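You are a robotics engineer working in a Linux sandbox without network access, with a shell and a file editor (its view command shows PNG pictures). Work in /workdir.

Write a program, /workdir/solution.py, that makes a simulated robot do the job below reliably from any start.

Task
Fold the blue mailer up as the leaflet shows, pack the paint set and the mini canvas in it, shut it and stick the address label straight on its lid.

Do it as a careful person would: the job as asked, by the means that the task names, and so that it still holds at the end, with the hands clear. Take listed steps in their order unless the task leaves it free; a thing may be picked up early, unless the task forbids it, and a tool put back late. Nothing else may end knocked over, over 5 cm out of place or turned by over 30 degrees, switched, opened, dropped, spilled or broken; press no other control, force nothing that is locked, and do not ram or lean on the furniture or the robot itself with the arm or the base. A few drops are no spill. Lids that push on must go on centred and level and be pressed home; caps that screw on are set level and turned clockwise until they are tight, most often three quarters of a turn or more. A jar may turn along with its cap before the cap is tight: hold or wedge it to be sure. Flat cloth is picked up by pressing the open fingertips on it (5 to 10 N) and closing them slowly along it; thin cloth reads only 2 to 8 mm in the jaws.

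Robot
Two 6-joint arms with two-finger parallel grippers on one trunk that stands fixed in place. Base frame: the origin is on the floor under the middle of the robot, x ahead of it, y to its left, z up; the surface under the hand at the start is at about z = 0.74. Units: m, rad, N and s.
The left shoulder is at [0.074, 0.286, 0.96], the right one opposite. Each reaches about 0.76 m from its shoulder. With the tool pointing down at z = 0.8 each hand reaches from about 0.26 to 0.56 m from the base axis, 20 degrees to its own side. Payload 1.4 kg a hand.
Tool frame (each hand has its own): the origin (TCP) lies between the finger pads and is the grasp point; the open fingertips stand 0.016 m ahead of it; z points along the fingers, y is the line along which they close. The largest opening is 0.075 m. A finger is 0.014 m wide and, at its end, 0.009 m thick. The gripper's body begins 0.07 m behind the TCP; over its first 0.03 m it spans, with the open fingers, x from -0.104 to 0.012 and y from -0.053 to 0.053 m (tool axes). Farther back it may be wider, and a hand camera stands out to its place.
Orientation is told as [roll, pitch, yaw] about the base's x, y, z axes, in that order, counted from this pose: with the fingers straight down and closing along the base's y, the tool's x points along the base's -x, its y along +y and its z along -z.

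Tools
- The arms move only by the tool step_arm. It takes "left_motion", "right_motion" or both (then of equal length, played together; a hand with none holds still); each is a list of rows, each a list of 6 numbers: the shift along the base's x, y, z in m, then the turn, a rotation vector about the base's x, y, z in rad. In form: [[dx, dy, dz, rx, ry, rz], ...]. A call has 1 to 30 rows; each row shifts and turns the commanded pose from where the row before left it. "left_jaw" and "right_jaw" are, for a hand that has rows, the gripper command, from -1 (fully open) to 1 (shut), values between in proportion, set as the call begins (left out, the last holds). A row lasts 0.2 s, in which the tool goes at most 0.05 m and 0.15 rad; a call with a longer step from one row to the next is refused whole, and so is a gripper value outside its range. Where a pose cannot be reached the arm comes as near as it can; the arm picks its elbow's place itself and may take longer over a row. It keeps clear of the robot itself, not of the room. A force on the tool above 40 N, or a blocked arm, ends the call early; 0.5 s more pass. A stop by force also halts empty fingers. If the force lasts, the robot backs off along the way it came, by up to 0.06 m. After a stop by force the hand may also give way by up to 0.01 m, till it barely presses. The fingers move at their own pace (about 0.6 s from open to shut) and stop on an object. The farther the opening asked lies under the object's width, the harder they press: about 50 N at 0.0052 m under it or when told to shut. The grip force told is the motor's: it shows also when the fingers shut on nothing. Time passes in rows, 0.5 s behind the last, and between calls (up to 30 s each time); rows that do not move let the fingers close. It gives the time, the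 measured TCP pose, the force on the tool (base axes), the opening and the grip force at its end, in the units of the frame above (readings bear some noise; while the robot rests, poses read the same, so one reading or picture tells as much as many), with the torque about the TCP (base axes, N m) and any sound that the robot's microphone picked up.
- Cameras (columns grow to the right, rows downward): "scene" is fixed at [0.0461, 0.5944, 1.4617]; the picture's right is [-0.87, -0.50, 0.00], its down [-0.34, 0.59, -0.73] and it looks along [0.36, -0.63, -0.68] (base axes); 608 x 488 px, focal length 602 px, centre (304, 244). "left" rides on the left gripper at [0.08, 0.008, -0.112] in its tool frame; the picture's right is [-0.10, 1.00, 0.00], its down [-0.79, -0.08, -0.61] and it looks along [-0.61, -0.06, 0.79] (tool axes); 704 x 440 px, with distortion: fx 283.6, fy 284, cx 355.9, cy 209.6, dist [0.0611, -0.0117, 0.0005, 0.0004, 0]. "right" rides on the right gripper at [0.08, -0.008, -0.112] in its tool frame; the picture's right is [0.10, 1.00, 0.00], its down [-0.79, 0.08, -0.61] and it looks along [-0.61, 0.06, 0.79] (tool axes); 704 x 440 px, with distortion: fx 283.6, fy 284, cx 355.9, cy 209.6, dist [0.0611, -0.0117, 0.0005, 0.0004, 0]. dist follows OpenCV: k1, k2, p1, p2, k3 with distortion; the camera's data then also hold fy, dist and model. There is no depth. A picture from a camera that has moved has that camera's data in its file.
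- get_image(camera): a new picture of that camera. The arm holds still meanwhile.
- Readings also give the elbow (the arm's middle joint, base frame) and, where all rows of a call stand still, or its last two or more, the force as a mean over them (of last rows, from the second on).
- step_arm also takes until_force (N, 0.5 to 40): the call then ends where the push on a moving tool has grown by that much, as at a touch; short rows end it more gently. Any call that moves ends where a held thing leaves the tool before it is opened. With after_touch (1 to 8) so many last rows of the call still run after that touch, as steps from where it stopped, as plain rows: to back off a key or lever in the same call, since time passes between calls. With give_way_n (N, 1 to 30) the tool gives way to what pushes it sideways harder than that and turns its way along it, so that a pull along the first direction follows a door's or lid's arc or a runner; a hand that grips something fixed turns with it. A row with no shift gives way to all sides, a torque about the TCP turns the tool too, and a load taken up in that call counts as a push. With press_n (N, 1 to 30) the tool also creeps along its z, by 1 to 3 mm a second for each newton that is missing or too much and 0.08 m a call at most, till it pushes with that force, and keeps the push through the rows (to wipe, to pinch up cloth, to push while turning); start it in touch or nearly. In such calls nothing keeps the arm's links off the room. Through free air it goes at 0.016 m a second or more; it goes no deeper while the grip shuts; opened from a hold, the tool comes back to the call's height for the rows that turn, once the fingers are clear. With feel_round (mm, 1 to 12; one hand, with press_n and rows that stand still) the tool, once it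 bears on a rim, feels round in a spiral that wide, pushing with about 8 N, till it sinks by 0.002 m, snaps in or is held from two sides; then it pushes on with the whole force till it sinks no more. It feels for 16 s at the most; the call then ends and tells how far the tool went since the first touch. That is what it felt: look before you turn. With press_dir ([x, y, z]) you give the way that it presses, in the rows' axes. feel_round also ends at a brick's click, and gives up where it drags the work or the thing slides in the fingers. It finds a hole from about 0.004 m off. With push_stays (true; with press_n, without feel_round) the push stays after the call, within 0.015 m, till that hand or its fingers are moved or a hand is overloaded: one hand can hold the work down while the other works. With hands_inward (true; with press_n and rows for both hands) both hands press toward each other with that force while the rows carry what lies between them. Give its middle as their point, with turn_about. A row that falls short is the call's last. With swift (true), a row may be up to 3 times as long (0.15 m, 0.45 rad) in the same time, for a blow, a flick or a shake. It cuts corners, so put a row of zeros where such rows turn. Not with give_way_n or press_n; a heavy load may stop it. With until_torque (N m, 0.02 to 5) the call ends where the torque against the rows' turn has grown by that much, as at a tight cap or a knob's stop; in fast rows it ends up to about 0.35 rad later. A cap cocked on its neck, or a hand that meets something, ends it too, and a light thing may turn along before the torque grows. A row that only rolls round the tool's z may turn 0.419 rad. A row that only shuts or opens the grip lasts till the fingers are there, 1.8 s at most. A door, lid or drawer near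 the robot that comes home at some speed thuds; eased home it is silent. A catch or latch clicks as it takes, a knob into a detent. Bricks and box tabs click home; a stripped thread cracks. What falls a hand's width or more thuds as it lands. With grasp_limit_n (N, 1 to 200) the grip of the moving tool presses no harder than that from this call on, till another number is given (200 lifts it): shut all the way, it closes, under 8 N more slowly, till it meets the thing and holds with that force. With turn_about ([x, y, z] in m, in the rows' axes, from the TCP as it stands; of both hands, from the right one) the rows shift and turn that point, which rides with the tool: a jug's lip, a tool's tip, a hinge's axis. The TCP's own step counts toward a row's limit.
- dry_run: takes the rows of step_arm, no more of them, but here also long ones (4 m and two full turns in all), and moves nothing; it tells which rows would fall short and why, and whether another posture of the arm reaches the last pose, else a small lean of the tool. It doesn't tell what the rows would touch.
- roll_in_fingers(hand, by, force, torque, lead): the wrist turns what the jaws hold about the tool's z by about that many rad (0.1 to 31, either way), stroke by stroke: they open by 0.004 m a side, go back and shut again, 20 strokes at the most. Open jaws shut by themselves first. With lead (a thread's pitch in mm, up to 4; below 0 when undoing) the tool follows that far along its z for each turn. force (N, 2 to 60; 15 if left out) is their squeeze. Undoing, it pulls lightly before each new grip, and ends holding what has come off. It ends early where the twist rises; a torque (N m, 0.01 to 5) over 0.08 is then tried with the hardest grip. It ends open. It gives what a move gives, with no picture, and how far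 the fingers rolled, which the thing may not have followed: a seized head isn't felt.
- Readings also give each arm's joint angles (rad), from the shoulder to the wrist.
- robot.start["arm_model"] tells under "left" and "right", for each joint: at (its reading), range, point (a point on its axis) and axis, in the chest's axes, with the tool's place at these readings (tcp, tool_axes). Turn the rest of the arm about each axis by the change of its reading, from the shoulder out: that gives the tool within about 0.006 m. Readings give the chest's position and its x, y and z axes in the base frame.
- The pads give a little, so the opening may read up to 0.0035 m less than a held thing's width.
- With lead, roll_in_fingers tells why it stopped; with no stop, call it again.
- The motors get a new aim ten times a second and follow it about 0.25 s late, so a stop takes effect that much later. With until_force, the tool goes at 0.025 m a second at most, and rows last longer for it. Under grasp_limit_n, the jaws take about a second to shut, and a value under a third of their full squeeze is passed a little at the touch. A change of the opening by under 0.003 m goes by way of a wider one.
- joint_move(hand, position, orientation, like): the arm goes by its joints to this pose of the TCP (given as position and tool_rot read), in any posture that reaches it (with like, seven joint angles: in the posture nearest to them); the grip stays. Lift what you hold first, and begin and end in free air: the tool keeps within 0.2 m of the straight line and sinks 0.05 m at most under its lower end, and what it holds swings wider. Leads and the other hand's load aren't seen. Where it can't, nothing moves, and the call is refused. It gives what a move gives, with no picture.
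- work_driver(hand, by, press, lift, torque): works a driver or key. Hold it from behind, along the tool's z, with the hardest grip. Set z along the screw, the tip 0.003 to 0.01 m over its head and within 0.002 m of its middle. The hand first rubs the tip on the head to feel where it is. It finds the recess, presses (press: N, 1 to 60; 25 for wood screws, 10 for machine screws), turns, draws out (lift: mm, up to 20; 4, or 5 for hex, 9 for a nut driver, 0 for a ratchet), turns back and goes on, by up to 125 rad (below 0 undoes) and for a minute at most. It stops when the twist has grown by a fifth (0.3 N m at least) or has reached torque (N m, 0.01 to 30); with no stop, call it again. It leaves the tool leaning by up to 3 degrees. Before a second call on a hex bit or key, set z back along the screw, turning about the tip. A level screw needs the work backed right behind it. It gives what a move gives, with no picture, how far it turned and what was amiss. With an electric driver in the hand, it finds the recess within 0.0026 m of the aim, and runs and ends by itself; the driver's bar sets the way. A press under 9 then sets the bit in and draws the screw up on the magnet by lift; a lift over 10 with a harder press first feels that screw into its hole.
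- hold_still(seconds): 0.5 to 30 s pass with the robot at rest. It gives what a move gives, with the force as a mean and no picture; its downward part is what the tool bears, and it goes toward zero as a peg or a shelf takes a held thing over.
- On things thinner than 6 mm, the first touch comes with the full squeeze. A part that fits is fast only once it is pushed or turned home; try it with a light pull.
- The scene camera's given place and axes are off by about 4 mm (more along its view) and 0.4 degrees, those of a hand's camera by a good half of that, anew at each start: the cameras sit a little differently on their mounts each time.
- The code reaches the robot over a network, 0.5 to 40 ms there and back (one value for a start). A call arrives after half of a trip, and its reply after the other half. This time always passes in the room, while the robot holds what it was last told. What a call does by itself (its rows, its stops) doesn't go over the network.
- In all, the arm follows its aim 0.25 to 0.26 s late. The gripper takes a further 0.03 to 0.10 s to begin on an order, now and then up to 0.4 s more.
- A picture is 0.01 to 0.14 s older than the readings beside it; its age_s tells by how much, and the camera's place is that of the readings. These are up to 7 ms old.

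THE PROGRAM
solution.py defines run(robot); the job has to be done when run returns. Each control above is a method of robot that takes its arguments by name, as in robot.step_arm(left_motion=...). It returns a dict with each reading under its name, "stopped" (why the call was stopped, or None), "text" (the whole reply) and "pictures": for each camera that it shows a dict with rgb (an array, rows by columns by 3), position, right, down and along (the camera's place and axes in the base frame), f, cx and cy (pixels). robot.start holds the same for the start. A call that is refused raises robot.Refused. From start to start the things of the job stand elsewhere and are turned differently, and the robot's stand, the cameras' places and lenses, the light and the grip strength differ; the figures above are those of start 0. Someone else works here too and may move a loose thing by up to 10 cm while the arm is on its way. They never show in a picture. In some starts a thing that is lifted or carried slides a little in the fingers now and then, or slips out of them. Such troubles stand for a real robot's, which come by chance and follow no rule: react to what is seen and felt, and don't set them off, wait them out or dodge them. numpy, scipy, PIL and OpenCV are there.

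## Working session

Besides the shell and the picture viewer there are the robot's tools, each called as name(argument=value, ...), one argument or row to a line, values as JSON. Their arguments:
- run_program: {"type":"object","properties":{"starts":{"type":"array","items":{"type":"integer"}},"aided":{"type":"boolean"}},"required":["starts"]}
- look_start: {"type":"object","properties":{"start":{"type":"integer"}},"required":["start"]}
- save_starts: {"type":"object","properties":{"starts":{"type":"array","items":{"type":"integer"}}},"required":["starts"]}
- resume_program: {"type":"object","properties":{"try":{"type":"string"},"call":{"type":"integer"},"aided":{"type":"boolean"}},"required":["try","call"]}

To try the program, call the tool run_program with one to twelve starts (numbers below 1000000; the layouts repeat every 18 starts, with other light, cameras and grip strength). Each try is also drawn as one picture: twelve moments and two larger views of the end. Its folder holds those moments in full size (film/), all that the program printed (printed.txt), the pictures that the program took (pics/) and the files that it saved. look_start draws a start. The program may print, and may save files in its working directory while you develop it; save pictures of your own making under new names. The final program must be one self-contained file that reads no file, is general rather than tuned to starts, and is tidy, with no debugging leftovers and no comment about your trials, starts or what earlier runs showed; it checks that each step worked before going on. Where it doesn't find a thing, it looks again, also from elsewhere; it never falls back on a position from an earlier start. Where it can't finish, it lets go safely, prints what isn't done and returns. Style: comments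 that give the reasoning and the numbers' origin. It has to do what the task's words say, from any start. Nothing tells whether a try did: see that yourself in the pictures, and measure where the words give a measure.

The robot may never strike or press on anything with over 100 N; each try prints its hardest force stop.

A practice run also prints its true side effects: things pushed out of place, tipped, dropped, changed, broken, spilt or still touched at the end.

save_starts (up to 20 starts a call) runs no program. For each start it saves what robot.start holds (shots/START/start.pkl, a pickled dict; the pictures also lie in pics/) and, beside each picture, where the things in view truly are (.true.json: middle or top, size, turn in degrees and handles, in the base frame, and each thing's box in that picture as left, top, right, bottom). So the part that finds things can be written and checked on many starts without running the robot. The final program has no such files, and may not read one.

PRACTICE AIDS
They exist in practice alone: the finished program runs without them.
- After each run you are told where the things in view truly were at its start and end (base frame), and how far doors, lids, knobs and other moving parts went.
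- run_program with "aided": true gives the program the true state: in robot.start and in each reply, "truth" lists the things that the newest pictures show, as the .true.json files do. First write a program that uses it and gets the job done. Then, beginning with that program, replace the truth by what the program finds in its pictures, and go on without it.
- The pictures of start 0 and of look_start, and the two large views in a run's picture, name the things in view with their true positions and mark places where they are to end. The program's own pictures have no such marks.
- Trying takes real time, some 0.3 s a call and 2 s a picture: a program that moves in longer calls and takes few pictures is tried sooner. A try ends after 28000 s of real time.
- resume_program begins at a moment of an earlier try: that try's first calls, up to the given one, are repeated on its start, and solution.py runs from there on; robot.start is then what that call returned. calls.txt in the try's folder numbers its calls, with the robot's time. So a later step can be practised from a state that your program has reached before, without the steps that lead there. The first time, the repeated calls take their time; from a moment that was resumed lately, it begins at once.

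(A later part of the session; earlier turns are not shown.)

```bash
cd /workdir; cat src/blank.py src/survey.py src/mailer.py
```

```text
CARD = 0.003
# The right half of the blank's outline (mm): x along the floor, y towards the lid.
HALF_OUTLINE = np.array([
    (0, -98), (7, -101), (10, -108.2), (85, -108.2), (88, -105.6), (105.6, -104.4), (131, -89.8), (131, -55),
    (128, -52), (131, -50.3), (149.4, -50.3), (149.4, -46), (154, -46), (212, -43), (212, -9), (215, -7),
    (215, 7), (212, 9), (212, 43), (154, 46), (149.4, 46), (149.4, 50.3), (131, 50.3), (128, 52), (131, 55),
    (131, 89.8), (105.6, 104.4), (88, 105.6), (85, 108.2), (79, 109.5), (90, 113.2), (103, 121.2), (116, 134.3),
    (128, 150), (128, 177.4), (79.8, 195.4), (79.4, 202.5), (73.6, 203), (73.7, 235), (71, 243), (66.3, 249.3),
    (59.6, 253.5), (52, 255.3), (0, 255.3)]) / 1000
OUTLINE = np.vstack([HALF_OUTLINE, (HALF_OUTLINE * [-1, 1])[-2:0:-1]])


def edge_points(polygon, step=0.004, shortest=0.012):
    """Points along a counter-clockwise polygon, clear of its corners, and their outward normals."""
    points, normals = [], []
    for a, b in zip(polygon, np.roll(polygon, -1, 0)):
        length = np.linalg.norm(b - a)
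        if length >= shortest:
            t = (b - a) / length
            for s in np.linspace(0.003, length - 0.003, int((length - 0.006) / step) + 1):
                points.append([*(a + t * s), 0])
                normals.append([t[1], -t[0], 0])
    return np.array(points), np.array(normals)


RIM, RIM_NORMALS = edge_points(OUTLINE)


def match_rim(camera, T, blank, reach):
    """Where the flat blank's rim shows against the table, up to reach pixels from where it is expected.

    Gives the rim's points (blank frame), the pixels found and the direction in which each was sought.
    """
    normals = RIM_NORMALS @ blank[:3, :3].T
    # Where the cut face is turned to the camera, its lower edge borders on the table.
    facing = ((T[:3, 3] - apply(blank, RIM)) * normals).sum(1) > 0
    local = RIM + np.where(facing, 0, CARD)[:, None] * EZ
    points = apply(blank, local)
    p = camera.project(points, T)
    t = camera.project(points + 0.001 * np.cross(EZ, normals), T) - p
    n = np.c_[t[:, 1], -t[:, 0]]
    n /= np.linalg.norm(n, axis=1)[:, None] + 1e-9
    n *= np.sign(((camera.project(points + 0.001 * normals, T) - p) * n).sum(1))[:, None]
    s = np.arange(-reach - 4, reach + 4.01, 0.5)
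    pixels = p[:, None] + s[None, :, None] * n[:, None]
    blue, chroma = sample(camera.blue, pixels), sample(camera.chroma, pixels)
    good = (blue[:, :-16] > 0.22) & (blue[:, 16:] < -0.03) & camera.inside(pixels[:, 8:-8], 4)
    drop = (chroma[:, 6:-10] - chroma[:, 10:-6]) * good
    best = np.argmax(drop * (1 - 0.3 * np.abs(s[8:-8]) / reach), 1)
    ok = good[np.arange(len(best)), best]
    window = best[:, None] + np.arange(2, 15)
    weight = np.maximum(-np.diff(np.take_along_axis(chroma, window, 1)), 0) ** 2
    offset = (weight * (s[window][:, :-1] + 0.25)).sum(1) / (weight.sum(1) + 1e-6)
    return local[ok], (p + offset[:, None] * n)[ok], n[ok]


def card_evidence(camera):
    """+1 where the picture shows blue card, -1 where it shows the table, else 0."""
    blue = camera.blue
    return (blue > 0.22).astype(np.float32) - (blue < -0.03)


def table_map(camera, image, cell, corner, shape, z=TABLE):
    """An image as seen from straight above; rows run along x, columns along y."""
    points = np.dstack([*(np.indices(shape) * cell + np.reshape(corner, (2, 1, 1))), np.full(shape, z)])
    pixels = camera.project(points)
    seen = camera.inside(pixels) & ((points - camera.T[:3, 3]) @ camera.T[:3, 2] > 0.05)
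    return (sample(image, pixels).T * seen.T).T


def find_blank(cameras):
    """The flat blank's pose to within a centimetre or two, and how well it fits (0 to 1)."""
    cell, corner, half = 0.006, np.array([-0.2, -0.7]), 48
    evidence = sum(table_map(c, card_evidence(c), cell, corner, (200, 234)) for c in cameras)
    evidence = np.clip(evidence, -1, 1)
    best = (0.0, None)
    for yaw in np.radians(np.arange(0, 360, 3)):
        inside = np.zeros((2 * half + 1,) * 2, np.uint8)
        corners = (OUTLINE @ rot(yaw * EZ)[:2, :2].T / cell + half)[:, ::-1]
        cv2.fillPoly(inside, [np.round(corners * 16).astype(np.int32)], 1, shift=4)
        # Card inside the outline counts for it, card in a band round it against it.
        template = 2.0 * inside - cv2.dilate(inside, np.ones((9, 9)))
        score = cv2.matchTemplate(evidence, template.astype(np.float32), cv2.TM_CCORR) / np.abs(template).sum()
        at = np.unravel_index(score.argmax(), score.shape)
        if score[at] > best[0]:
            best = (score[at], on_table(*(corner + (np.array(at) + half) * cell), yaw))
    return best[1], best[0]


GRID = np.array([(x, y, 0) for x in np.arange(-0.24, 0.24, 0.01) for y in np.arange(-0.14, 0.29, 0.01)])
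GRID_SIGN = np.array([cv2.pointPolygonTest(OUTLINE.astype(np.float32), (x, y), False) for x, y, _ in GRID])


def locate_camera(camera, blank, doubt):
    """The camera's pose against the flat blank, with its covariance; None if too little of the rim shows.

    The pose that the camera comes with may be off by doubt (rad).
    """
    evidence = cv2.GaussianBlur(card_evidence(camera), (0, 0), 2)
    points = apply(blank, GRID)

    def overlap(T):
        pixels = camera.project(points, T)
        return (sample(evidence, pixels) * camera.inside(pixels)) @ GRID_SIGN

    T = camera.T
    for span in (doubt, doubt / 3):
        turns = itertools.product(np.linspace(-span, span, 7), np.linspace(-span, span, 7), (-span / 2, 0, span / 2))
        T = max((T @ pose(axes=rot(turn)) for turn in turns), key=overlap)
    for reach in (14, 9, 5, 3, 2):
        local, pixels, normals = match_rim(camera, T, blank, reach)
        if len(local) < 60:
            return None
        # The seventh unknown is how far blur makes the card seem to spread (pixels).
        x, errors, information = least_squares(
            lambda x: np.r_[((camera.project(apply(blank, local), nudged(T, x[:6])) - pixels) * normals).sum(1) + x[6],
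                            8 * (x[6] + 0.55)], np.zeros(7), 1e-6, reach / 5, 2)
        T = nudged(T, x[:6])
    if np.median(np.abs(errors)) > 0.6:
        return None
    # The rim's errors go together along each edge, so a pixel each; the rest is the joints' play.
    return inv(blank) @ T, np.linalg.inv(information)[:6, :6] + np.diag([0.0003] * 3 + [0.001] * 3) ** 2


def parked(arm):
    """Out of the cameras' way, above everything that stands on the table."""
    return pose([0.25, arm.side * 0.42, 0.98], DOWN)


def attitude(arm, yaw=0, outward=0, back=0):
    """Tool axes: turned inward by yaw, the wrist then leaning to its own side and to the robot (degrees)."""
    lean = np.radians([-arm.side * outward, -back, 0])
    return rot(lean) @ rot(np.radians(-arm.side * yaw) * EZ) @ DOWN


# The attitudes span those in which the hands later work; every other one is taken from higher up.
SURVEY_ATTITUDES = [(0, 0, 0), (0, 25, -15), (0, 45, 0), (-45, 35, 0), (-70, 15, 10), (-45, 0, 0), (0, -20, 10),
                    (0, 0, 35), (45, 30, 25), (85, 0, 30), (90, 35, 0), (90, 0, 0), (45, 15, -20), (40, 0, 0)]


def survey_pose(arm, lens, blank, axes, clearance):
    """The pose in this attitude from which the hand's camera sees most of the blank's rim."""
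    height = TABLE + clearance - (OPEN_HAND[:, :3] @ axes.T)[:, 2].min()
    rim = apply(blank, RIM[::4])
    # The leaflet stands just behind the blank.
    farthest = max(0.50, rim[:, 0].max())
    options = []
    for x, y in itertools.product(np.arange(0.22, 0.47, 0.03), np.arange(-0.08, 0.27, 0.03)):
        T = pose([x, arm.side * y, height], axes)
        shape = placed(T, OPEN_HAND)
        if shape[:, 0].max() < farthest and gap_to_box(shape, *PLATE) > 0.04:
            pixels = lens.project(rim, T @ arm.mount)
            # The gripper hides the picture's lower half; a view from nearer the middle is sharper.
            seen = lens.inside(pixels, 15) & (pixels[:, 1] < 250)
            options.append((-seen.mean() + 0.5 * np.linalg.norm(T[:2, 3] - rim[:, :2].mean(0)), x, y, T))
    for *_, T in sorted(options)[:25]:
        if arm.kin.margin(arm.kin.posture(T)) > 0.08:
            return T
    return None


def fit_calibration(rig, sightings, blank):
    """Both arms' calibrations and the blank's pose, from camera poses that were seen against the blank."""
    arms = list(rig.arms.values())
    size = len(Arm.SPREAD)
    weights = {id(c): c.arm.weight(c.q) for c, _, _ in sightings if c.arm}
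    whiten = [np.linalg.inv(np.linalg.cholesky(covariance)) for _, _, covariance in sightings]

    def unpack(z):
        fixes = {arm: Arm.USUAL + Arm.SPREAD * z[3 + k * size:3 + (k + 1) * size] for k, arm in enumerate(arms)}
        return on_table(*(np.r_[blank[:2, 3], yaw_of(blank)] + 0.05 * z[:3])), fixes

    def errors(z):
        place, fixes = unpack(z)
        out = [z]
        for (camera, seen, _), W in zip(sightings, whiten):
            arm, T = camera.arm, camera.given
            if arm:
                T = arm.correction(camera.q, fixes[arm], weights[id(camera)]) @ camera.reading @ arm.lens(fixes[arm])
            d = inv(place @ seen) @ T
            out.append(W @ np.r_[d[:3, 3], cv2.Rodrigues(d[:3, :3])[0].ravel()])
        return np.concatenate(out)

    z, left_over, _ = least_squares(errors, np.zeros(3 + 2 * size), 1e-3, 4.0, 3)
    place, fixes = unpack(z)
    for arm in arms:
        command = arm.solve(arm.aim)[0]
        arm.fix = fixes[arm]
        arm.aim = arm.correction(arm.q) @ command
    return place, left_over[len(z):].reshape(-1, 6)


def calibrate(rig):
    """Finds the flat blank and uses it as the target on which both arms are calibrated. Gives it and all the views."""
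    arms = list(rig.arms.values())
    start = [Camera(p) for p in rig.robot.start["pictures"].values()]
    rig.swing({arm: parked(arm) for arm in arms})
    views = [rig.look(name) for name in ("scene",) + HANDS]
    blank, quality = find_blank(start + views)
    if quality < 0.5:
        raise Trouble("the flat mailer isn't to be seen")
    for arm in arms:
        lens = Camera(rig.robot.start["pictures"][arm.hand])
        # The first two views are of the things on the arm's own side.
        poses = [pose([0.36, arm.side * 0.33, 0.96], attitude(arm, -40)), pose([0.36, arm.side * 0.2, 0.96], attitude(arm, 40))]
        # 0.1 m clears the label feeder, the tallest thing near the blank.
        poses += [survey_pose(arm, lens, blank, attitude(arm, *angles), 0.15 - 0.05 * (k % 4 > 0))
                  for k, angles in enumerate(SURVEY_ATTITUDES)]
        for T in poses:
            if T is not None:
                rig.swing({arm: T})
                views.append(rig.look(arm.hand))
        rig.swing({arm: parked(arm)})
    sightings = []
    for camera in views:
        found = locate_camera(camera, blank, 0.12 if camera.arm else 0.02)
        if found:
            # How far the scene camera's given pose may be off.
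            given = np.diag([0.004, 0.004, 0.008, 0.007, 0.007, 0.007]) ** 2 * (camera.arm is None)
            sightings.append((camera, found[0], found[1] + given))
    blank, errors = fit_calibration(rig, sightings, blank)
    for camera in views[1:]:
        camera.T = camera.arm.correction(camera.q) @ camera.reading @ camera.arm.lens()
    for camera, seen, _ in sightings:
        camera.T = blank @ seen
    debug('calibration', len(sightings), len(views), np.sqrt((errors ** 2).mean(0)))
    return blank, views


def box_corners(u0, u1, v0, v1):
    return [(u0, v0), (u1, v0), (u1, v1), (u0, v1)]


def make_panels():
    """name: (parent, a point on the crease, the way from the crease into the panel, outline), on the flat blank (m).

    The sizes were measured on pictures of the blank. A name's second part is the side: 1 right, -1 left.
    """
    tuck = [(73.6, 203), (73.7, 235), (71, 243), (66.3, 249.3), (59.6, 253.5), (52, 255.3)]
    front = [(85, -49), (85, -108.2), (10, -108.2), (7, -101)]
    table = {"floor": (None, (0, 0), (0, 1), box_corners(-88.4, 88.4, -49, 49)),
             "front": ("floor", (0, -49), (0, -1), [(-u, v) for u, v in front] + [(0, -98)] + front[::-1]),
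             "back": ("floor", (0, 49), (0, 1), box_corners(-85, 85, 49, 108.2)),
             "lid": ("back", (0, 108.2), (0, 1), box_corners(-78.5, 78.5, 108.2, 203)),
             "tuck": ("lid", (0, 203), (0, 1), tuck + [(-u, v) for u, v in tuck[::-1]])}
    ear = [(85, 52), (128, 52), (131, 55), (131, 89.8), (105.6, 104.4), (85, 105.6)]
    wing = [(77, 109.5), (90, 113.2), (103, 121.2), (116, 134.3), (128, 150), (128, 177.4), (77, 196)]
    for s in (1, -1):
        sides = {"front ear": ("front", 85, [(u, -v) for u, v in ear[::-1]]),
                 "back ear": ("back", 85, ear),
                 "wing": ("lid", 77, wing),
                 "outer": ("floor", 88.4, box_corners(88.4, 147.3, -50.3, 50.3)),
                 "top": (("outer", s), 147.3, box_corners(147.3, 154.1, -46, 46)),
                 "inner": (("top", s), 154.1, [(154.1, -46), (212, -43), (212, 43), (154.1, 46)])}
        for name, (parent, crease, outline) in sides.items():
            table[name, s] = (parent, (s * crease, 0), (s, 0), [(s * u, v) for u, v in outline[::s]])
    return {name: (parent, np.array([*at, 500 * CARD]) / 1000, np.array([*way, 0.0]), np.array(outline) / 1000)
            for name, (parent, at, way, outline) in table.items()}


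def hull_sides(outline):
    corners = outline[ConvexHull(outline).vertices]
    along = np.roll(corners, -1, 0) - corners
    normals = np.c_[along[:, 1], -along[:, 0]] / np.linalg.norm(along, axis=1)[:, None]
    return normals, dot(normals, corners)


def along_outline(outline, step):
    points = [np.linspace(a, b, int(np.linalg.norm(b - a) / step) + 1, endpoint=False)
              for a, b in zip(outline, np.roll(outline, -1, 0))]
    return np.pad(np.vstack(points), ((0, 0), (0, 1)), constant_values=CARD / 2)


HEIGHT = 62   # mm, of the side walls
PANELS = make_panels()
SIDES = {name: hull_sides(panel[3]) for name, panel in PANELS.items()}
EDGES = {name: along_outline(panel[3], 0.025) for name, panel in PANELS.items()}


class Mailer:
    """Where the floor lies and how far each crease is folded (degrees; 0 flat, 90 as in the shut box)."""

    def __init__(self, T, angles=None):
        self.T = T
        self.angles = {name: 0.0 for name in PANELS} | (angles or {})
        self.frames = {"floor": T}

    def folded(self, angles):
        return Mailer(self.T, self.angles | angles)

    def moved(self, T):
        return Mailer(T, self.angles)

    def frame(self, name):
        """The pose that takes a panel's points from the flat blank to where they are now."""
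        if name not in self.frames:
            parent, at, way, _ = PANELS[name]
            self.frames[name] = self.frame(parent) @ turn_about(at, cross(way, EZ), math.radians(self.angles[name]))
        return self.frames[name]

    def slope(self, name):
        """A panel's angle with those of the parallel creases before it."""
        parent, _, way, _ = PANELS[name]
        return self.angles[name] + (self.slope(parent) if parent != "floor" and way @ PANELS[parent][2] > 0 else 0)

    def at(self, name, u, v, w=1.5):
        """A point given in mm on the flat blank; w is 0 on the outer face and 3 on the inner."""
        return apply(self.frame(name), np.array([u, v, w]) / 1000)

    def way(self, name, u, v, w):
        return self.frame(name)[:3, :3] @ unit([u, v, w])

    def crease(self, name, along=0):
        """A frame on a panel's crease, fixed to its parent: x outward, y along the crease, z to the inner face."""
        parent, at, way, outline = PANELS[name]
        side = cross(EZ, way)
        return self.frame(parent) @ pose(at + along / 1000 * np.abs(side), np.c_[way, side, EZ])

    def gap(self, balls, skip=()):
        """The distance between some balls and the panels; a little short off their corners."""
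        gaps = []
        for name in PANELS:
            if name not in skip:
                p = apply(inv(self.frame(name)), balls[..., :3])
                normals, offsets = SIDES[name]
                beside = np.maximum((p[..., :2] @ normals.T - offsets).max(-1), 0)
                gaps.append((np.hypot(beside, p[..., 2] - CARD / 2) - CARD / 2 - balls[..., 3]).min(-1))
        return np.min(gaps, 0)

    def rims(self):
        """Points along the edges of all panels, as balls."""
        points = np.vstack([apply(self.frame(name), EDGES[name]) for name in PANELS])
        return np.c_[points, np.zeros(len(points))]

    def touching(self, name, u, v, axes, face=-1, level=False):
        """The tool pose with the shut fingers at (u, v) and just on a panel's outer (-1) or inner (1) face."""
        F = self.frame(name)
        T = with_tip(self.at(name, u, v, 1.5 + 1.5 * face), axes)
        p = apply(inv(F) @ T, FINGER_EDGES)
        outline = PANELS[name][3]
        over = ((p[:, :2] >= outline.min(0)) & (p[:, :2] <= outline.max(0))).all(1)
        depth = (CARD / 2 - face * (p[over, 2] - CARD / 2)).max()
        away = F[:3, 2] * [1, 1, not level]
        return shifted(T, face * depth * away / (away @ away))

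    def grasping(self, name, u, v, flip, tilt=0):
        """The tool pose with the jaws across a panel, coming over its free edge, tilted in the panel's plane."""
        F = self.frame(name)[:3, :3]
        return tool(self.at(name, u, v), -F @ rot(math.radians(tilt) * EZ) @ PANELS[name][2], flip * F[:, 2])

    def leaning(self, toward, lean, facing):
        """Tool axes: the fingers' flat side faces one way, then the wrist leans toward another (degrees from u)."""
        axis = rot(math.radians(toward) * EZ) @ EY
        return self.T[:3, :3] @ rot(math.radians(lean) * axis) @ rot(math.radians(facing - 180) * EZ) @ DOWN


def crease_moment(length, angle, most=0):
    """What a crease pushes back with (N m) at this angle, when it has been folded that far or to most before."""
    # Measured: the card keeps 0.565 of every degree beyond 13, and springs with 3 N m a radian and metre.
    return 3.0 * length * math.radians(angle - 0.565 * max(0, max(angle, most) - 13))
```

```bash
cd /workdir; cat src/plan.py src/bench.py
```

```text
class Room:
    """The table and how far each point above it is from the things that stand there."""
    CELL = 0.007
    CORNER = np.array([0.0, -0.77, TABLE])
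    SHAPE, LEVELS = (130, 220), 80

    def __init__(self, heights, table):
        self.heights, self.table = heights, table
        points = self.cells()[:, :, None] + (np.arange(self.LEVELS) * self.CELL)[:, None] * EZ
        plate = box_distance(points, *PLATE)
        # What else each kind of thing must keep off: a hand that works alone has the other arm parked beside it.
        # The shelf's size includes the margin that the robot keeps with its hands, which the card doesn't need.
        self.robot = {"card": plate + 0.012, "hand": plate} | {
            hand: np.minimum(plate, box_distance(points, pose([0.19, -side * 0.41, 1.17]), [0.18, 0.085, 0.21]))
            for hand, side in zip(HANDS, (1, -1))}
        self.set_things([])

    @classmethod
    def cells(cls):
        return np.dstack([*(np.indices(cls.SHAPE) * cls.CELL + cls.CORNER[:2, None, None]), np.full(cls.SHAPE, TABLE)])

    def set_things(self, boxes):
        """Adds loose things, each a pose and its half sizes, to what stands fixed."""
        heights = self.heights.copy()
        for T, half in boxes:
            under = (np.abs(apply(inv(T), self.cells()))[..., :2] < half[:2]).all(-1)
            heights[under] = np.maximum(heights[under], T[2, 3] + half[2] - TABLE)
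        free = (np.arange(self.LEVELS) + 0.5) * self.CELL > heights[..., None]
        field = (ndimage.distance_transform_edt(free) - 0.5) * self.CELL
        self.fields = {kind: np.minimum(field, near).astype(np.float32).ravel() for kind, near in self.robot.items()}

    def index(self, points, axis):
        cell = ((points[..., axis] - self.CORNER[axis]) / self.CELL + 0.5).astype(np.int32)
        return np.clip(cell, 0, (*self.SHAPE, self.LEVELS)[axis] - 1)

    def gap(self, balls, kind="hand"):
        flat = (self.index(balls, 0) * self.SHAPE[1] + self.index(balls, 1)) * self.LEVELS + self.index(balls, 2)
        return (self.fields[kind][flat] - balls[..., 3]).min(-1)

    def bears(self, points):
        return self.table[self.index(points, 0), self.index(points, 1)].all(-1)


# A clearance of GOOD covers what the arms' calibration and their sag leave open; under TIGHT nothing is tried.
GOOD, TIGHT = 0.014, 0.005


class Way:
    """One hand's part in a step: key poses in the mailer's frame, the first of them in free air."""
    presses = False   # on the card, so that the table must be under its last pose

    def __init__(self, poses, shape, cost=0.0, **how):
        self.poses, self.shape, self.cost = np.array(poses), shape, cost
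        self.__dict__.update(how)

    def clearance(self, arm, stations, room, alone):
        T = stations[:, None] @ self.poses
        gap = np.where(room.bears(T[:, -1:, :3, 3]) | (not self.presses), 1.0, -1.0)
        for k in range(len(self.poses)):
            ok = gap > TIGHT
            gap[ok] = np.minimum(gap[ok], arm.reach(T[ok, k]))
        for k in range(len(self.poses)):
            ok = gap > TIGHT
            balls = arm.kin.shape(T[ok, k], self.shape[OUTERMOST])
            gap[ok] = np.minimum(gap[ok], room.gap(balls, arm.hand if alone else "hand"))
        return gap


class Step:
    """Something to be done to the mailer. It offers ways for the working hand and for one that holds."""
    name = ""
    support = [(0, 0)]   # places on the blank (mm) that need the table under them

    def ways(self, m):
        raise NotImplementedError

    def holds(self, m):
        return None

    def states(self, m):
        return [m]


class Choice:
    """The best way of doing a step, for each of many places of the mailer (stations)."""

    def __init__(self, step, bench):
        self.step, self.m, self.room, self.arms = step, bench.mailer.moved(np.eye(4)), bench.room, bench.arms
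        self.ways, self.holds = step.ways(self.m), step.holds(self.m)
        self.weigh(bench.mailer.T[None])

    def weigh(self, stations):
        step, m, room, self.stations = self.step, self.m, self.room, stations
        self.space = np.where(room.bears(placed(stations, np.pad(step.support, ((0, 0), (0, 2))) / 1000)), 1.0, -1.0)
        for state in step.states(m):
            # The card may come nearer to things than a hand may: where it lies is known better.
            self.space = np.minimum(self.space, mailer_gap(state, stations, room) + 0.008)
        self.work = self.values(self.ways, self.space > TIGHT, room, self.holds is None)
        self.value = self.work.max((0, 1))
        if self.holds is not None:
            self.hold = self.values(self.holds, self.value > TIGHT, room, False)
            self.value = np.minimum(self.work.max(1), self.hold.max(1)[::-1]).max(0)

    def values(self, ways, wanted, room, alone):
        """Clearance less cost, by arm, way and station."""
        out = np.full((2, max(1, len(ways)), len(wanted)), -1.0)
        for (a, arm), (w, way) in itertools.product(enumerate(self.arms), enumerate(ways)):
            gap = np.minimum(way.clearance(arm, self.stations[wanted], room, alone), self.space[wanted])
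            out[a, w, wanted] = np.minimum(gap, 2 * GOOD) - way.cost
        return out

    def best(self, k):
        """At one station: the value, the working arm and its way, the holding arm and its way."""
        best = (-1.0, None, None, None, None)
        S = self.stations[k]
        for flat in np.argsort(-self.work[..., k], None)[:12]:
            a, w = np.unravel_index(flat, self.work.shape[:2])
            value = self.work[a, w, k]
            if value <= max(best[0], TIGHT):
                break
            arm, way, other = self.arms[a], self.ways[w], self.arms[1 - a]
            if self.holds is None:
                return value, arm, way, None, None
            swept = cKDTree(arm.kin.shape(S @ way.poses, way.shape)[:, :-7, :3].reshape(-1, 3))
            wrist = arm.kin.shape(S @ way.poses, way.shape)
            wrist = wrist[wrist[..., 3] > 0.01]
            for h in np.argsort(-self.hold[1 - a, :, k])[:40]:
                if self.hold[1 - a, h, k] <= max(best[0], TIGHT):
                    break
                balls = other.kin.shape(S @ self.holds[h].poses[-1], SHUT_HAND)
                apart = min((swept.query(balls[:, :3])[0] - balls[:, 3]).min() - 0.007, gap_between(wrist, balls))
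                both = min(value, self.hold[1 - a, h, k], apart)
                if both > best[0]:
                    best = (both, arm, way, other, self.holds[h])
        return best


def mailer_gap(m, stations, room):
    """How far the mailer is from the things on the table, and from the robot, at each station."""
    gaps, rims = [], m.rims()
    for part in np.array_split(stations, len(stations) // 2000 + 1):
        gaps.append(room.gap(placed(part, rims), "card"))
    return np.concatenate(gaps)


def handles(m):
    """Grasps on standing flaps by which the mailer can be slid about."""
    spots = [("front", u, -84) for u in (-35, 35)] + [("tuck", 0, 232)]
    spots += [(("inner", s), s * 188, 0) for s in (1, -1)] + [(("wing", s), s * 104, 160) for s in (1, -1)]
    spots = [(name, u, v) for name, u, v in spots if 55 < m.slope(name) < 110 and m.at(name, u, v)[2] < 0.075]
    ways = []
    for (name, u, v), flip, tilt in itertools.product(spots, (1, -1), (0, -20, 20) if len(spots) < 4 else (0,)):
        G = m.grasping(name, u, v, flip, tilt)
        poses = [shifted(G, -0.055 * G[:3, 2]), G]
        if m.gap(placed(np.array(poses), AJAR_HAND), [name]).min() > 0.005:
            ways.append(Way(poses, AJAR_HAND, abs(tilt) * 1e-4, name=name, spot=(u, v), flip=flip, tilt=tilt))
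    return ways


class Routes:
    """The stations that the mailer can be slid to, with what it takes to get there."""
    STEP = (0.015, 0.015, math.radians(7.5))
    REGRASP = 25   # as costly as so many steps

    def __init__(self, bench):
        m, room = bench.mailer.moved(np.eye(4)), bench.room
        here = np.r_[bench.mailer.T[:2, 3], yaw_of(bench.mailer.T)]
        spans = [np.arange(min(0, round((low - at) / step)), max(0, round((high - at) / step)) + 1)
                 for at, step, low, high in zip(here, self.STEP, (0.2, -0.34), (0.54, 0.22))] + [np.arange(48)]
        index = np.stack(np.meshgrid(*spans, indexing="ij"), -1)
        places = here + index.reshape(-1, 3) * self.STEP
        stations = np.array([on_table(0, 0, yaw) for yaw in places[:48, 2]])[index[..., 2].ravel()]
        stations[:, :2, 3] = places[:, :2]
        first = np.flatnonzero(~index.reshape(-1, 3).any(1))[0]
        gap = mailer_gap(m, stations, room)
        middle = placed(stations, np.array([[0, 0.02, 0, 0], [0, 0.06, 0, 0]]))
        free = (gap >= min(0.004, gap[first])) & room.bears(middle)
        free[first] = True
        number = np.where(free, np.cumsum(free) - 1, -1).reshape(index.shape[:3])
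        self.stations, self.gap, self.first, n = stations[free], gap[free], number.ravel()[first], free.sum()
        self.grasps = [(arm, way) for arm in bench.rig.arms.values() for way in handles(m)]
        # One layer of the graph for the mailer let go, and one for each grasp.
        padded = np.pad(number, ((1, 1), (1, 1), (0, 0)), constant_values=-1)
        steps = [(np.roll(padded, d, (0, 1, 2))[1:-1, 1:-1][number >= 0], np.linalg.norm(d))
                 for d in itertools.product((-1, 0, 1), repeat=3) if d > (0, 0, 0)]
        near = np.clip(1 - self.gap / 0.015, 0, 2) * 6
        edges = [(np.zeros(0, int),) * 3]
        for layer, (arm, way) in enumerate(self.grasps, 1):
            reach = way.clearance(arm, self.stations, room, True)
            ok = reach > 0.01
            a = np.flatnonzero(ok)
            edges.append((a, a + layer * n, self.REGRASP * (0.5 + 100 * way.cost) + 0 * a))
            for b, length in steps:
                a = np.flatnonzero(ok & (b >= 0) & ok[b])
                edges.append((a + layer * n, b[a] + layer * n, length * (1 + near[a] + near[b[a]])))
        a, b, cost = map(np.concatenate, zip(*edges))
        graph = sparse.csr_matrix((cost, (a, b)), shape=(n * (len(self.grasps) + 1),) * 2)
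        cost, self.before = dijkstra(graph, False, self.first, True)
        self.cost = cost[:n]

    def first_stroke(self, goal):
        """The grasp and the stations of the first part of the way to a station, and whether that is all of it."""
        nodes, n = [goal], len(self.stations)
        while nodes[-1] != self.first:
            nodes.append(self.before[nodes[-1]])
        stroke = list(itertools.takewhile(lambda node: node >= n, nodes[-2::-1]))
        return self.grasps[stroke[0] // n - 1], self.stations[np.array(stroke) % n], len(stroke) == len(nodes) - 2


class Bench:
    """The robot with what it knows of the table and the mailer."""

    def __init__(self, rig, room, mailer):
        self.rig, self.room, self.mailer = rig, room, mailer
        self.arms = list(rig.arms.values())

    def other(self, arm):
        return self.rig.right if arm is self.rig.left else self.rig.left

    def clear(self, arm, poses, shape):
        """The clearance of each pose from the room, the robot and the mailer."""
        balls = arm.kin.shape(np.array(poses), shape)
        other = self.other(arm)
        beside = other.kin.shape(other.aim, hand_shape(other.opening))
        return np.min([self.room.gap(balls), self.mailer.gap(balls), [gap_between(b, beside) for b in balls]], 0)

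    def travel(self, arm, target, width=None):
        """To a pose through free air: by the joints, lifted and drawn back as far as it takes."""
        kin, shape = arm.kin, hand_shape(max(arm.opening, width or 0))
        command, end = arm.solve(target)
        if kin.margin(end) < 0:
            raise Trouble(f"the {arm.hand} hand can't reach {np.round(target[:3, 3], 3)}")
        start = kin.posture(arm.command)
        start = arm.q if np.isnan(start).any() else start
        share = np.linspace(0, 1, 21)
        joints = start + share[:, None] * (end - start)
        direct = [kin.forward(q)[0] for q in joints]
        corrections = np.array([between(arm.aim @ inv(direct[0]), target @ inv(command), s) for s in share])
        bulge = np.minimum(1, 5 * np.minimum(share, 1 - share))
        best = (-np.inf, None)
        for up, back, out in DETOURS:
            bent = kin.posture(np.array([shifted(T, b * np.array([-back, arm.side * out, up]))
                                         for b, T in zip(bulge, direct)]))
            if np.isnan(bent).any():
                continue
            bent = np.clip(bent, np.minimum(joints, kin.range[:, 0] + 0.06), np.maximum(joints, kin.range[:, 1] - 0.06))
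            path = np.array([kin.forward(q)[0] for q in bent])
            gaps = self.clear(arm, corrections @ path, shape)
            spare = (gaps - np.minimum(0.02, np.interp(share, [0, 0.2, 0.8, 1], [gaps[0], 0.02, 0.02, gaps[-1]]))).min()
            if spare > best[0] + 0.002 and bent[1:-1, 2].min() > 0.29:
                best = (spare, path)
            if best[0] > -0.002:
                break
        if best[0] < -0.018:
            raise Trouble(f"the {arm.hand} hand finds no free way")
        rows = [arm.correction(kin.posture(T)) @ T for T in thinned(best[1], 0.25)[:-1]]
        self.rig.play({arm: rows + [target]}, None if width is None else {arm: width})

    def park(self, *arms):
        for arm in arms or self.arms:
            if np.linalg.norm(arm.aim - parked(arm)) > 0.01:
                self.travel(arm, parked(arm))

    def slide(self, arm, way, stations):
        """Takes the mailer by a standing flap and slides it through some stations."""
        rig, start = self.rig, stations[0]
        above, grasp = way.poses
        self.park(self.other(arm))
        self.travel(arm, start @ above, 0.03)
        rig.move({arm: start @ grasp}, speed=0.12)
        rig.grip({arm: 0}, grasp_limit_n=30)
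        held = 0.001 < arm.opening < 0.006
        if held:
            rig.play({arm: thinned([shifted(S @ grasp, 0.006 * EZ) for S in stations] + [stations[-1] @ grasp], 0.12)})
            self.mailer = self.mailer.moved(stations[-1])
        rig.grip({arm: 0.03})
        rig.move({arm: self.mailer.T @ above}, speed=0.15)
        return held

    def arrange(self, steps):
        """Slides the mailer, if need be, to where one of some steps can be done; gives that step and its plan."""
        for attempt in range(8):
            choices = [Choice(step, self) for step in steps]
            here, step = max(((c.best(0), c.step) for c in choices), key=lambda o: o[0][0])
            if here[0] > (GOOD if attempt == 0 else 0.009):
                return step, here[1:]
            routes = Routes(self)
            reached = np.flatnonzero(np.isfinite(routes.cost))
            # A sample of the stations will do; it is densest near by.
            odds = np.random.default_rng(attempt).random(len(reached)) * (routes.cost[reached] + 20)
            reached = reached[np.argsort(np.where(reached == routes.first, 0, odds))[:2500]]
            for choice in choices:
                choice.weigh(routes.stations[reached])
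            # A station counts by the steps that it serves well, less the trouble of getting there.
            worth = lambda value: np.where(value > TIGHT, np.minimum(value / (1.5 * GOOD), 1) ** 2, 0)
            total = lambda worths: worths.max(0) + 0.25 * worths.sum(0)
            hope = total(np.array([worth(c.value) for c in choices])) - routes.cost[reached] / 300
            best = (-np.inf, None, None)
            for k in np.argsort(-hope)[:400]:
                if hope[k] < best[0] + 0.03:
                    break
                values = np.array([c.best(k)[0] for c in choices])
                score = total(worth(values)) - routes.cost[reached[k]] / 300
                if values.max() > TIGHT and score > best[0]:
                    best = (score, reached[k], values)
            if best[1] is None:
                raise Trouble("there is no room to " + steps[0].name)
            if best[1] == routes.first:
                return step, here[1:]
            debug('station', routes.stations[best[1]][:2, 3], round(math.degrees(yaw_of(routes.stations[best[1]]))), best[2] * 1000, routes.cost[best[1]])
            (arm, way), stations, _ = routes.first_stroke(best[1])
            try:
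                self.slide(arm, way, stations)
            except Trouble as trouble:
                debug('!!', trouble)
                self.withdraw(arm)
            self.look(arm)
        raise Trouble("the mailer can't be brought into place to " + steps[0].name)

    def do(self, steps):
        """Does some steps in the order that their places suggest, each until the mailer shows that it has worked."""
        tries = dict.fromkeys(steps, 0)
        while steps := [step for step in steps if not step.done(self.mailer, tries[step])]:
            step = max(steps, key=tries.get)
            if tries[step] >= 4:
                raise Trouble("it didn't work to " + step.name)
            step, (arm, way, holder, hold) = self.arrange(steps)
            debug('--', step.name, arm.hand, {k: v for k, v in way.__dict__.items() if k not in ('poses', 'shape')}, hold and hold.key)
            tries[step] += 1
            try:
                if holder is None:
                    self.park(self.other(arm))
                step.run(self, arm, way, holder, hold)
            except Trouble as trouble:
                debug('!!', trouble)
                self.withdraw(arm, self.other(arm))
                self.look(arm)

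    def withdraw(self, *arms):
        """Lets go and draws the hands back out the way their fingers point, as far as they can."""
        for arm in arms:
            if arm.aim[2, 3] < TABLE + 0.2:
                with contextlib.suppress(Trouble):
                    self.rig.move({arm: arm.now()}, speed=0.1)
                    if 0.001 < arm.opening < 0.03:
                        self.rig.grip({arm: 0.03})
                options = [shifted(arm.aim, length * unit(up * EZ - arm.aim[:3, 2]))
                           for length in (0.08, 0.05, 0.02) for up in (0, 1, 10)]
                with contextlib.suppress(Trouble, StopIteration):
                    self.rig.move({arm: next(T for T in options if arm.room(T) > 0.002)}, speed=0.1)

    def press(self, arm, hold, force):
        """Holds the mailer down with shut fingertips."""
        above, T = self.mailer.T @ hold.poses
        other = self.other(arm)
        if min(gap_between(arm.kin.shape(P, SHUT_HAND), other.kin.shape(other.aim, OPEN_HAND)) for P in (above, T)) < 0.04:
            self.park(other)
        self.travel(arm, above, 0)
        self.rig.move({arm: shifted(T, -0.012 * T[:3, 2])}, speed=0.15)
        self.rig.move({arm: [shifted(T, -0.003 * EZ), arm.loaded(T, -force * EZ)]}, speed=0.06)
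        arm.retreat = [T, above]

    def let_go(self, arm):
        self.rig.move({arm: arm.retreat}, speed=0.15)


# Ways round: how far up, back to the robot and out to the arm's own side; the shortest first.
DETOURS = sorted(itertools.product((0, 0.03, 0.06, 0.1, 0.15), (0, 0.04, 0.08, -0.04), (0, 0.06, 0.12)),
                 key=np.linalg.norm)


def thinned(poses, speed):
    """Rows at a steady speed along closely spaced poses."""
    length = np.cumsum([0] + [rows_between(A, B, speed) + 1e-6 for A, B in zip(poses, poses[1:])])
    places = np.interp(np.linspace(0, length[-1], math.ceil(length[-1]) + 1)[1:], length, np.arange(len(poses)))
    return [between(poses[min(int(s), len(poses) - 2)], poses[min(int(s), len(poses) - 2) + 1],
                    s - min(int(s), len(poses) - 2)) for s in places]
```

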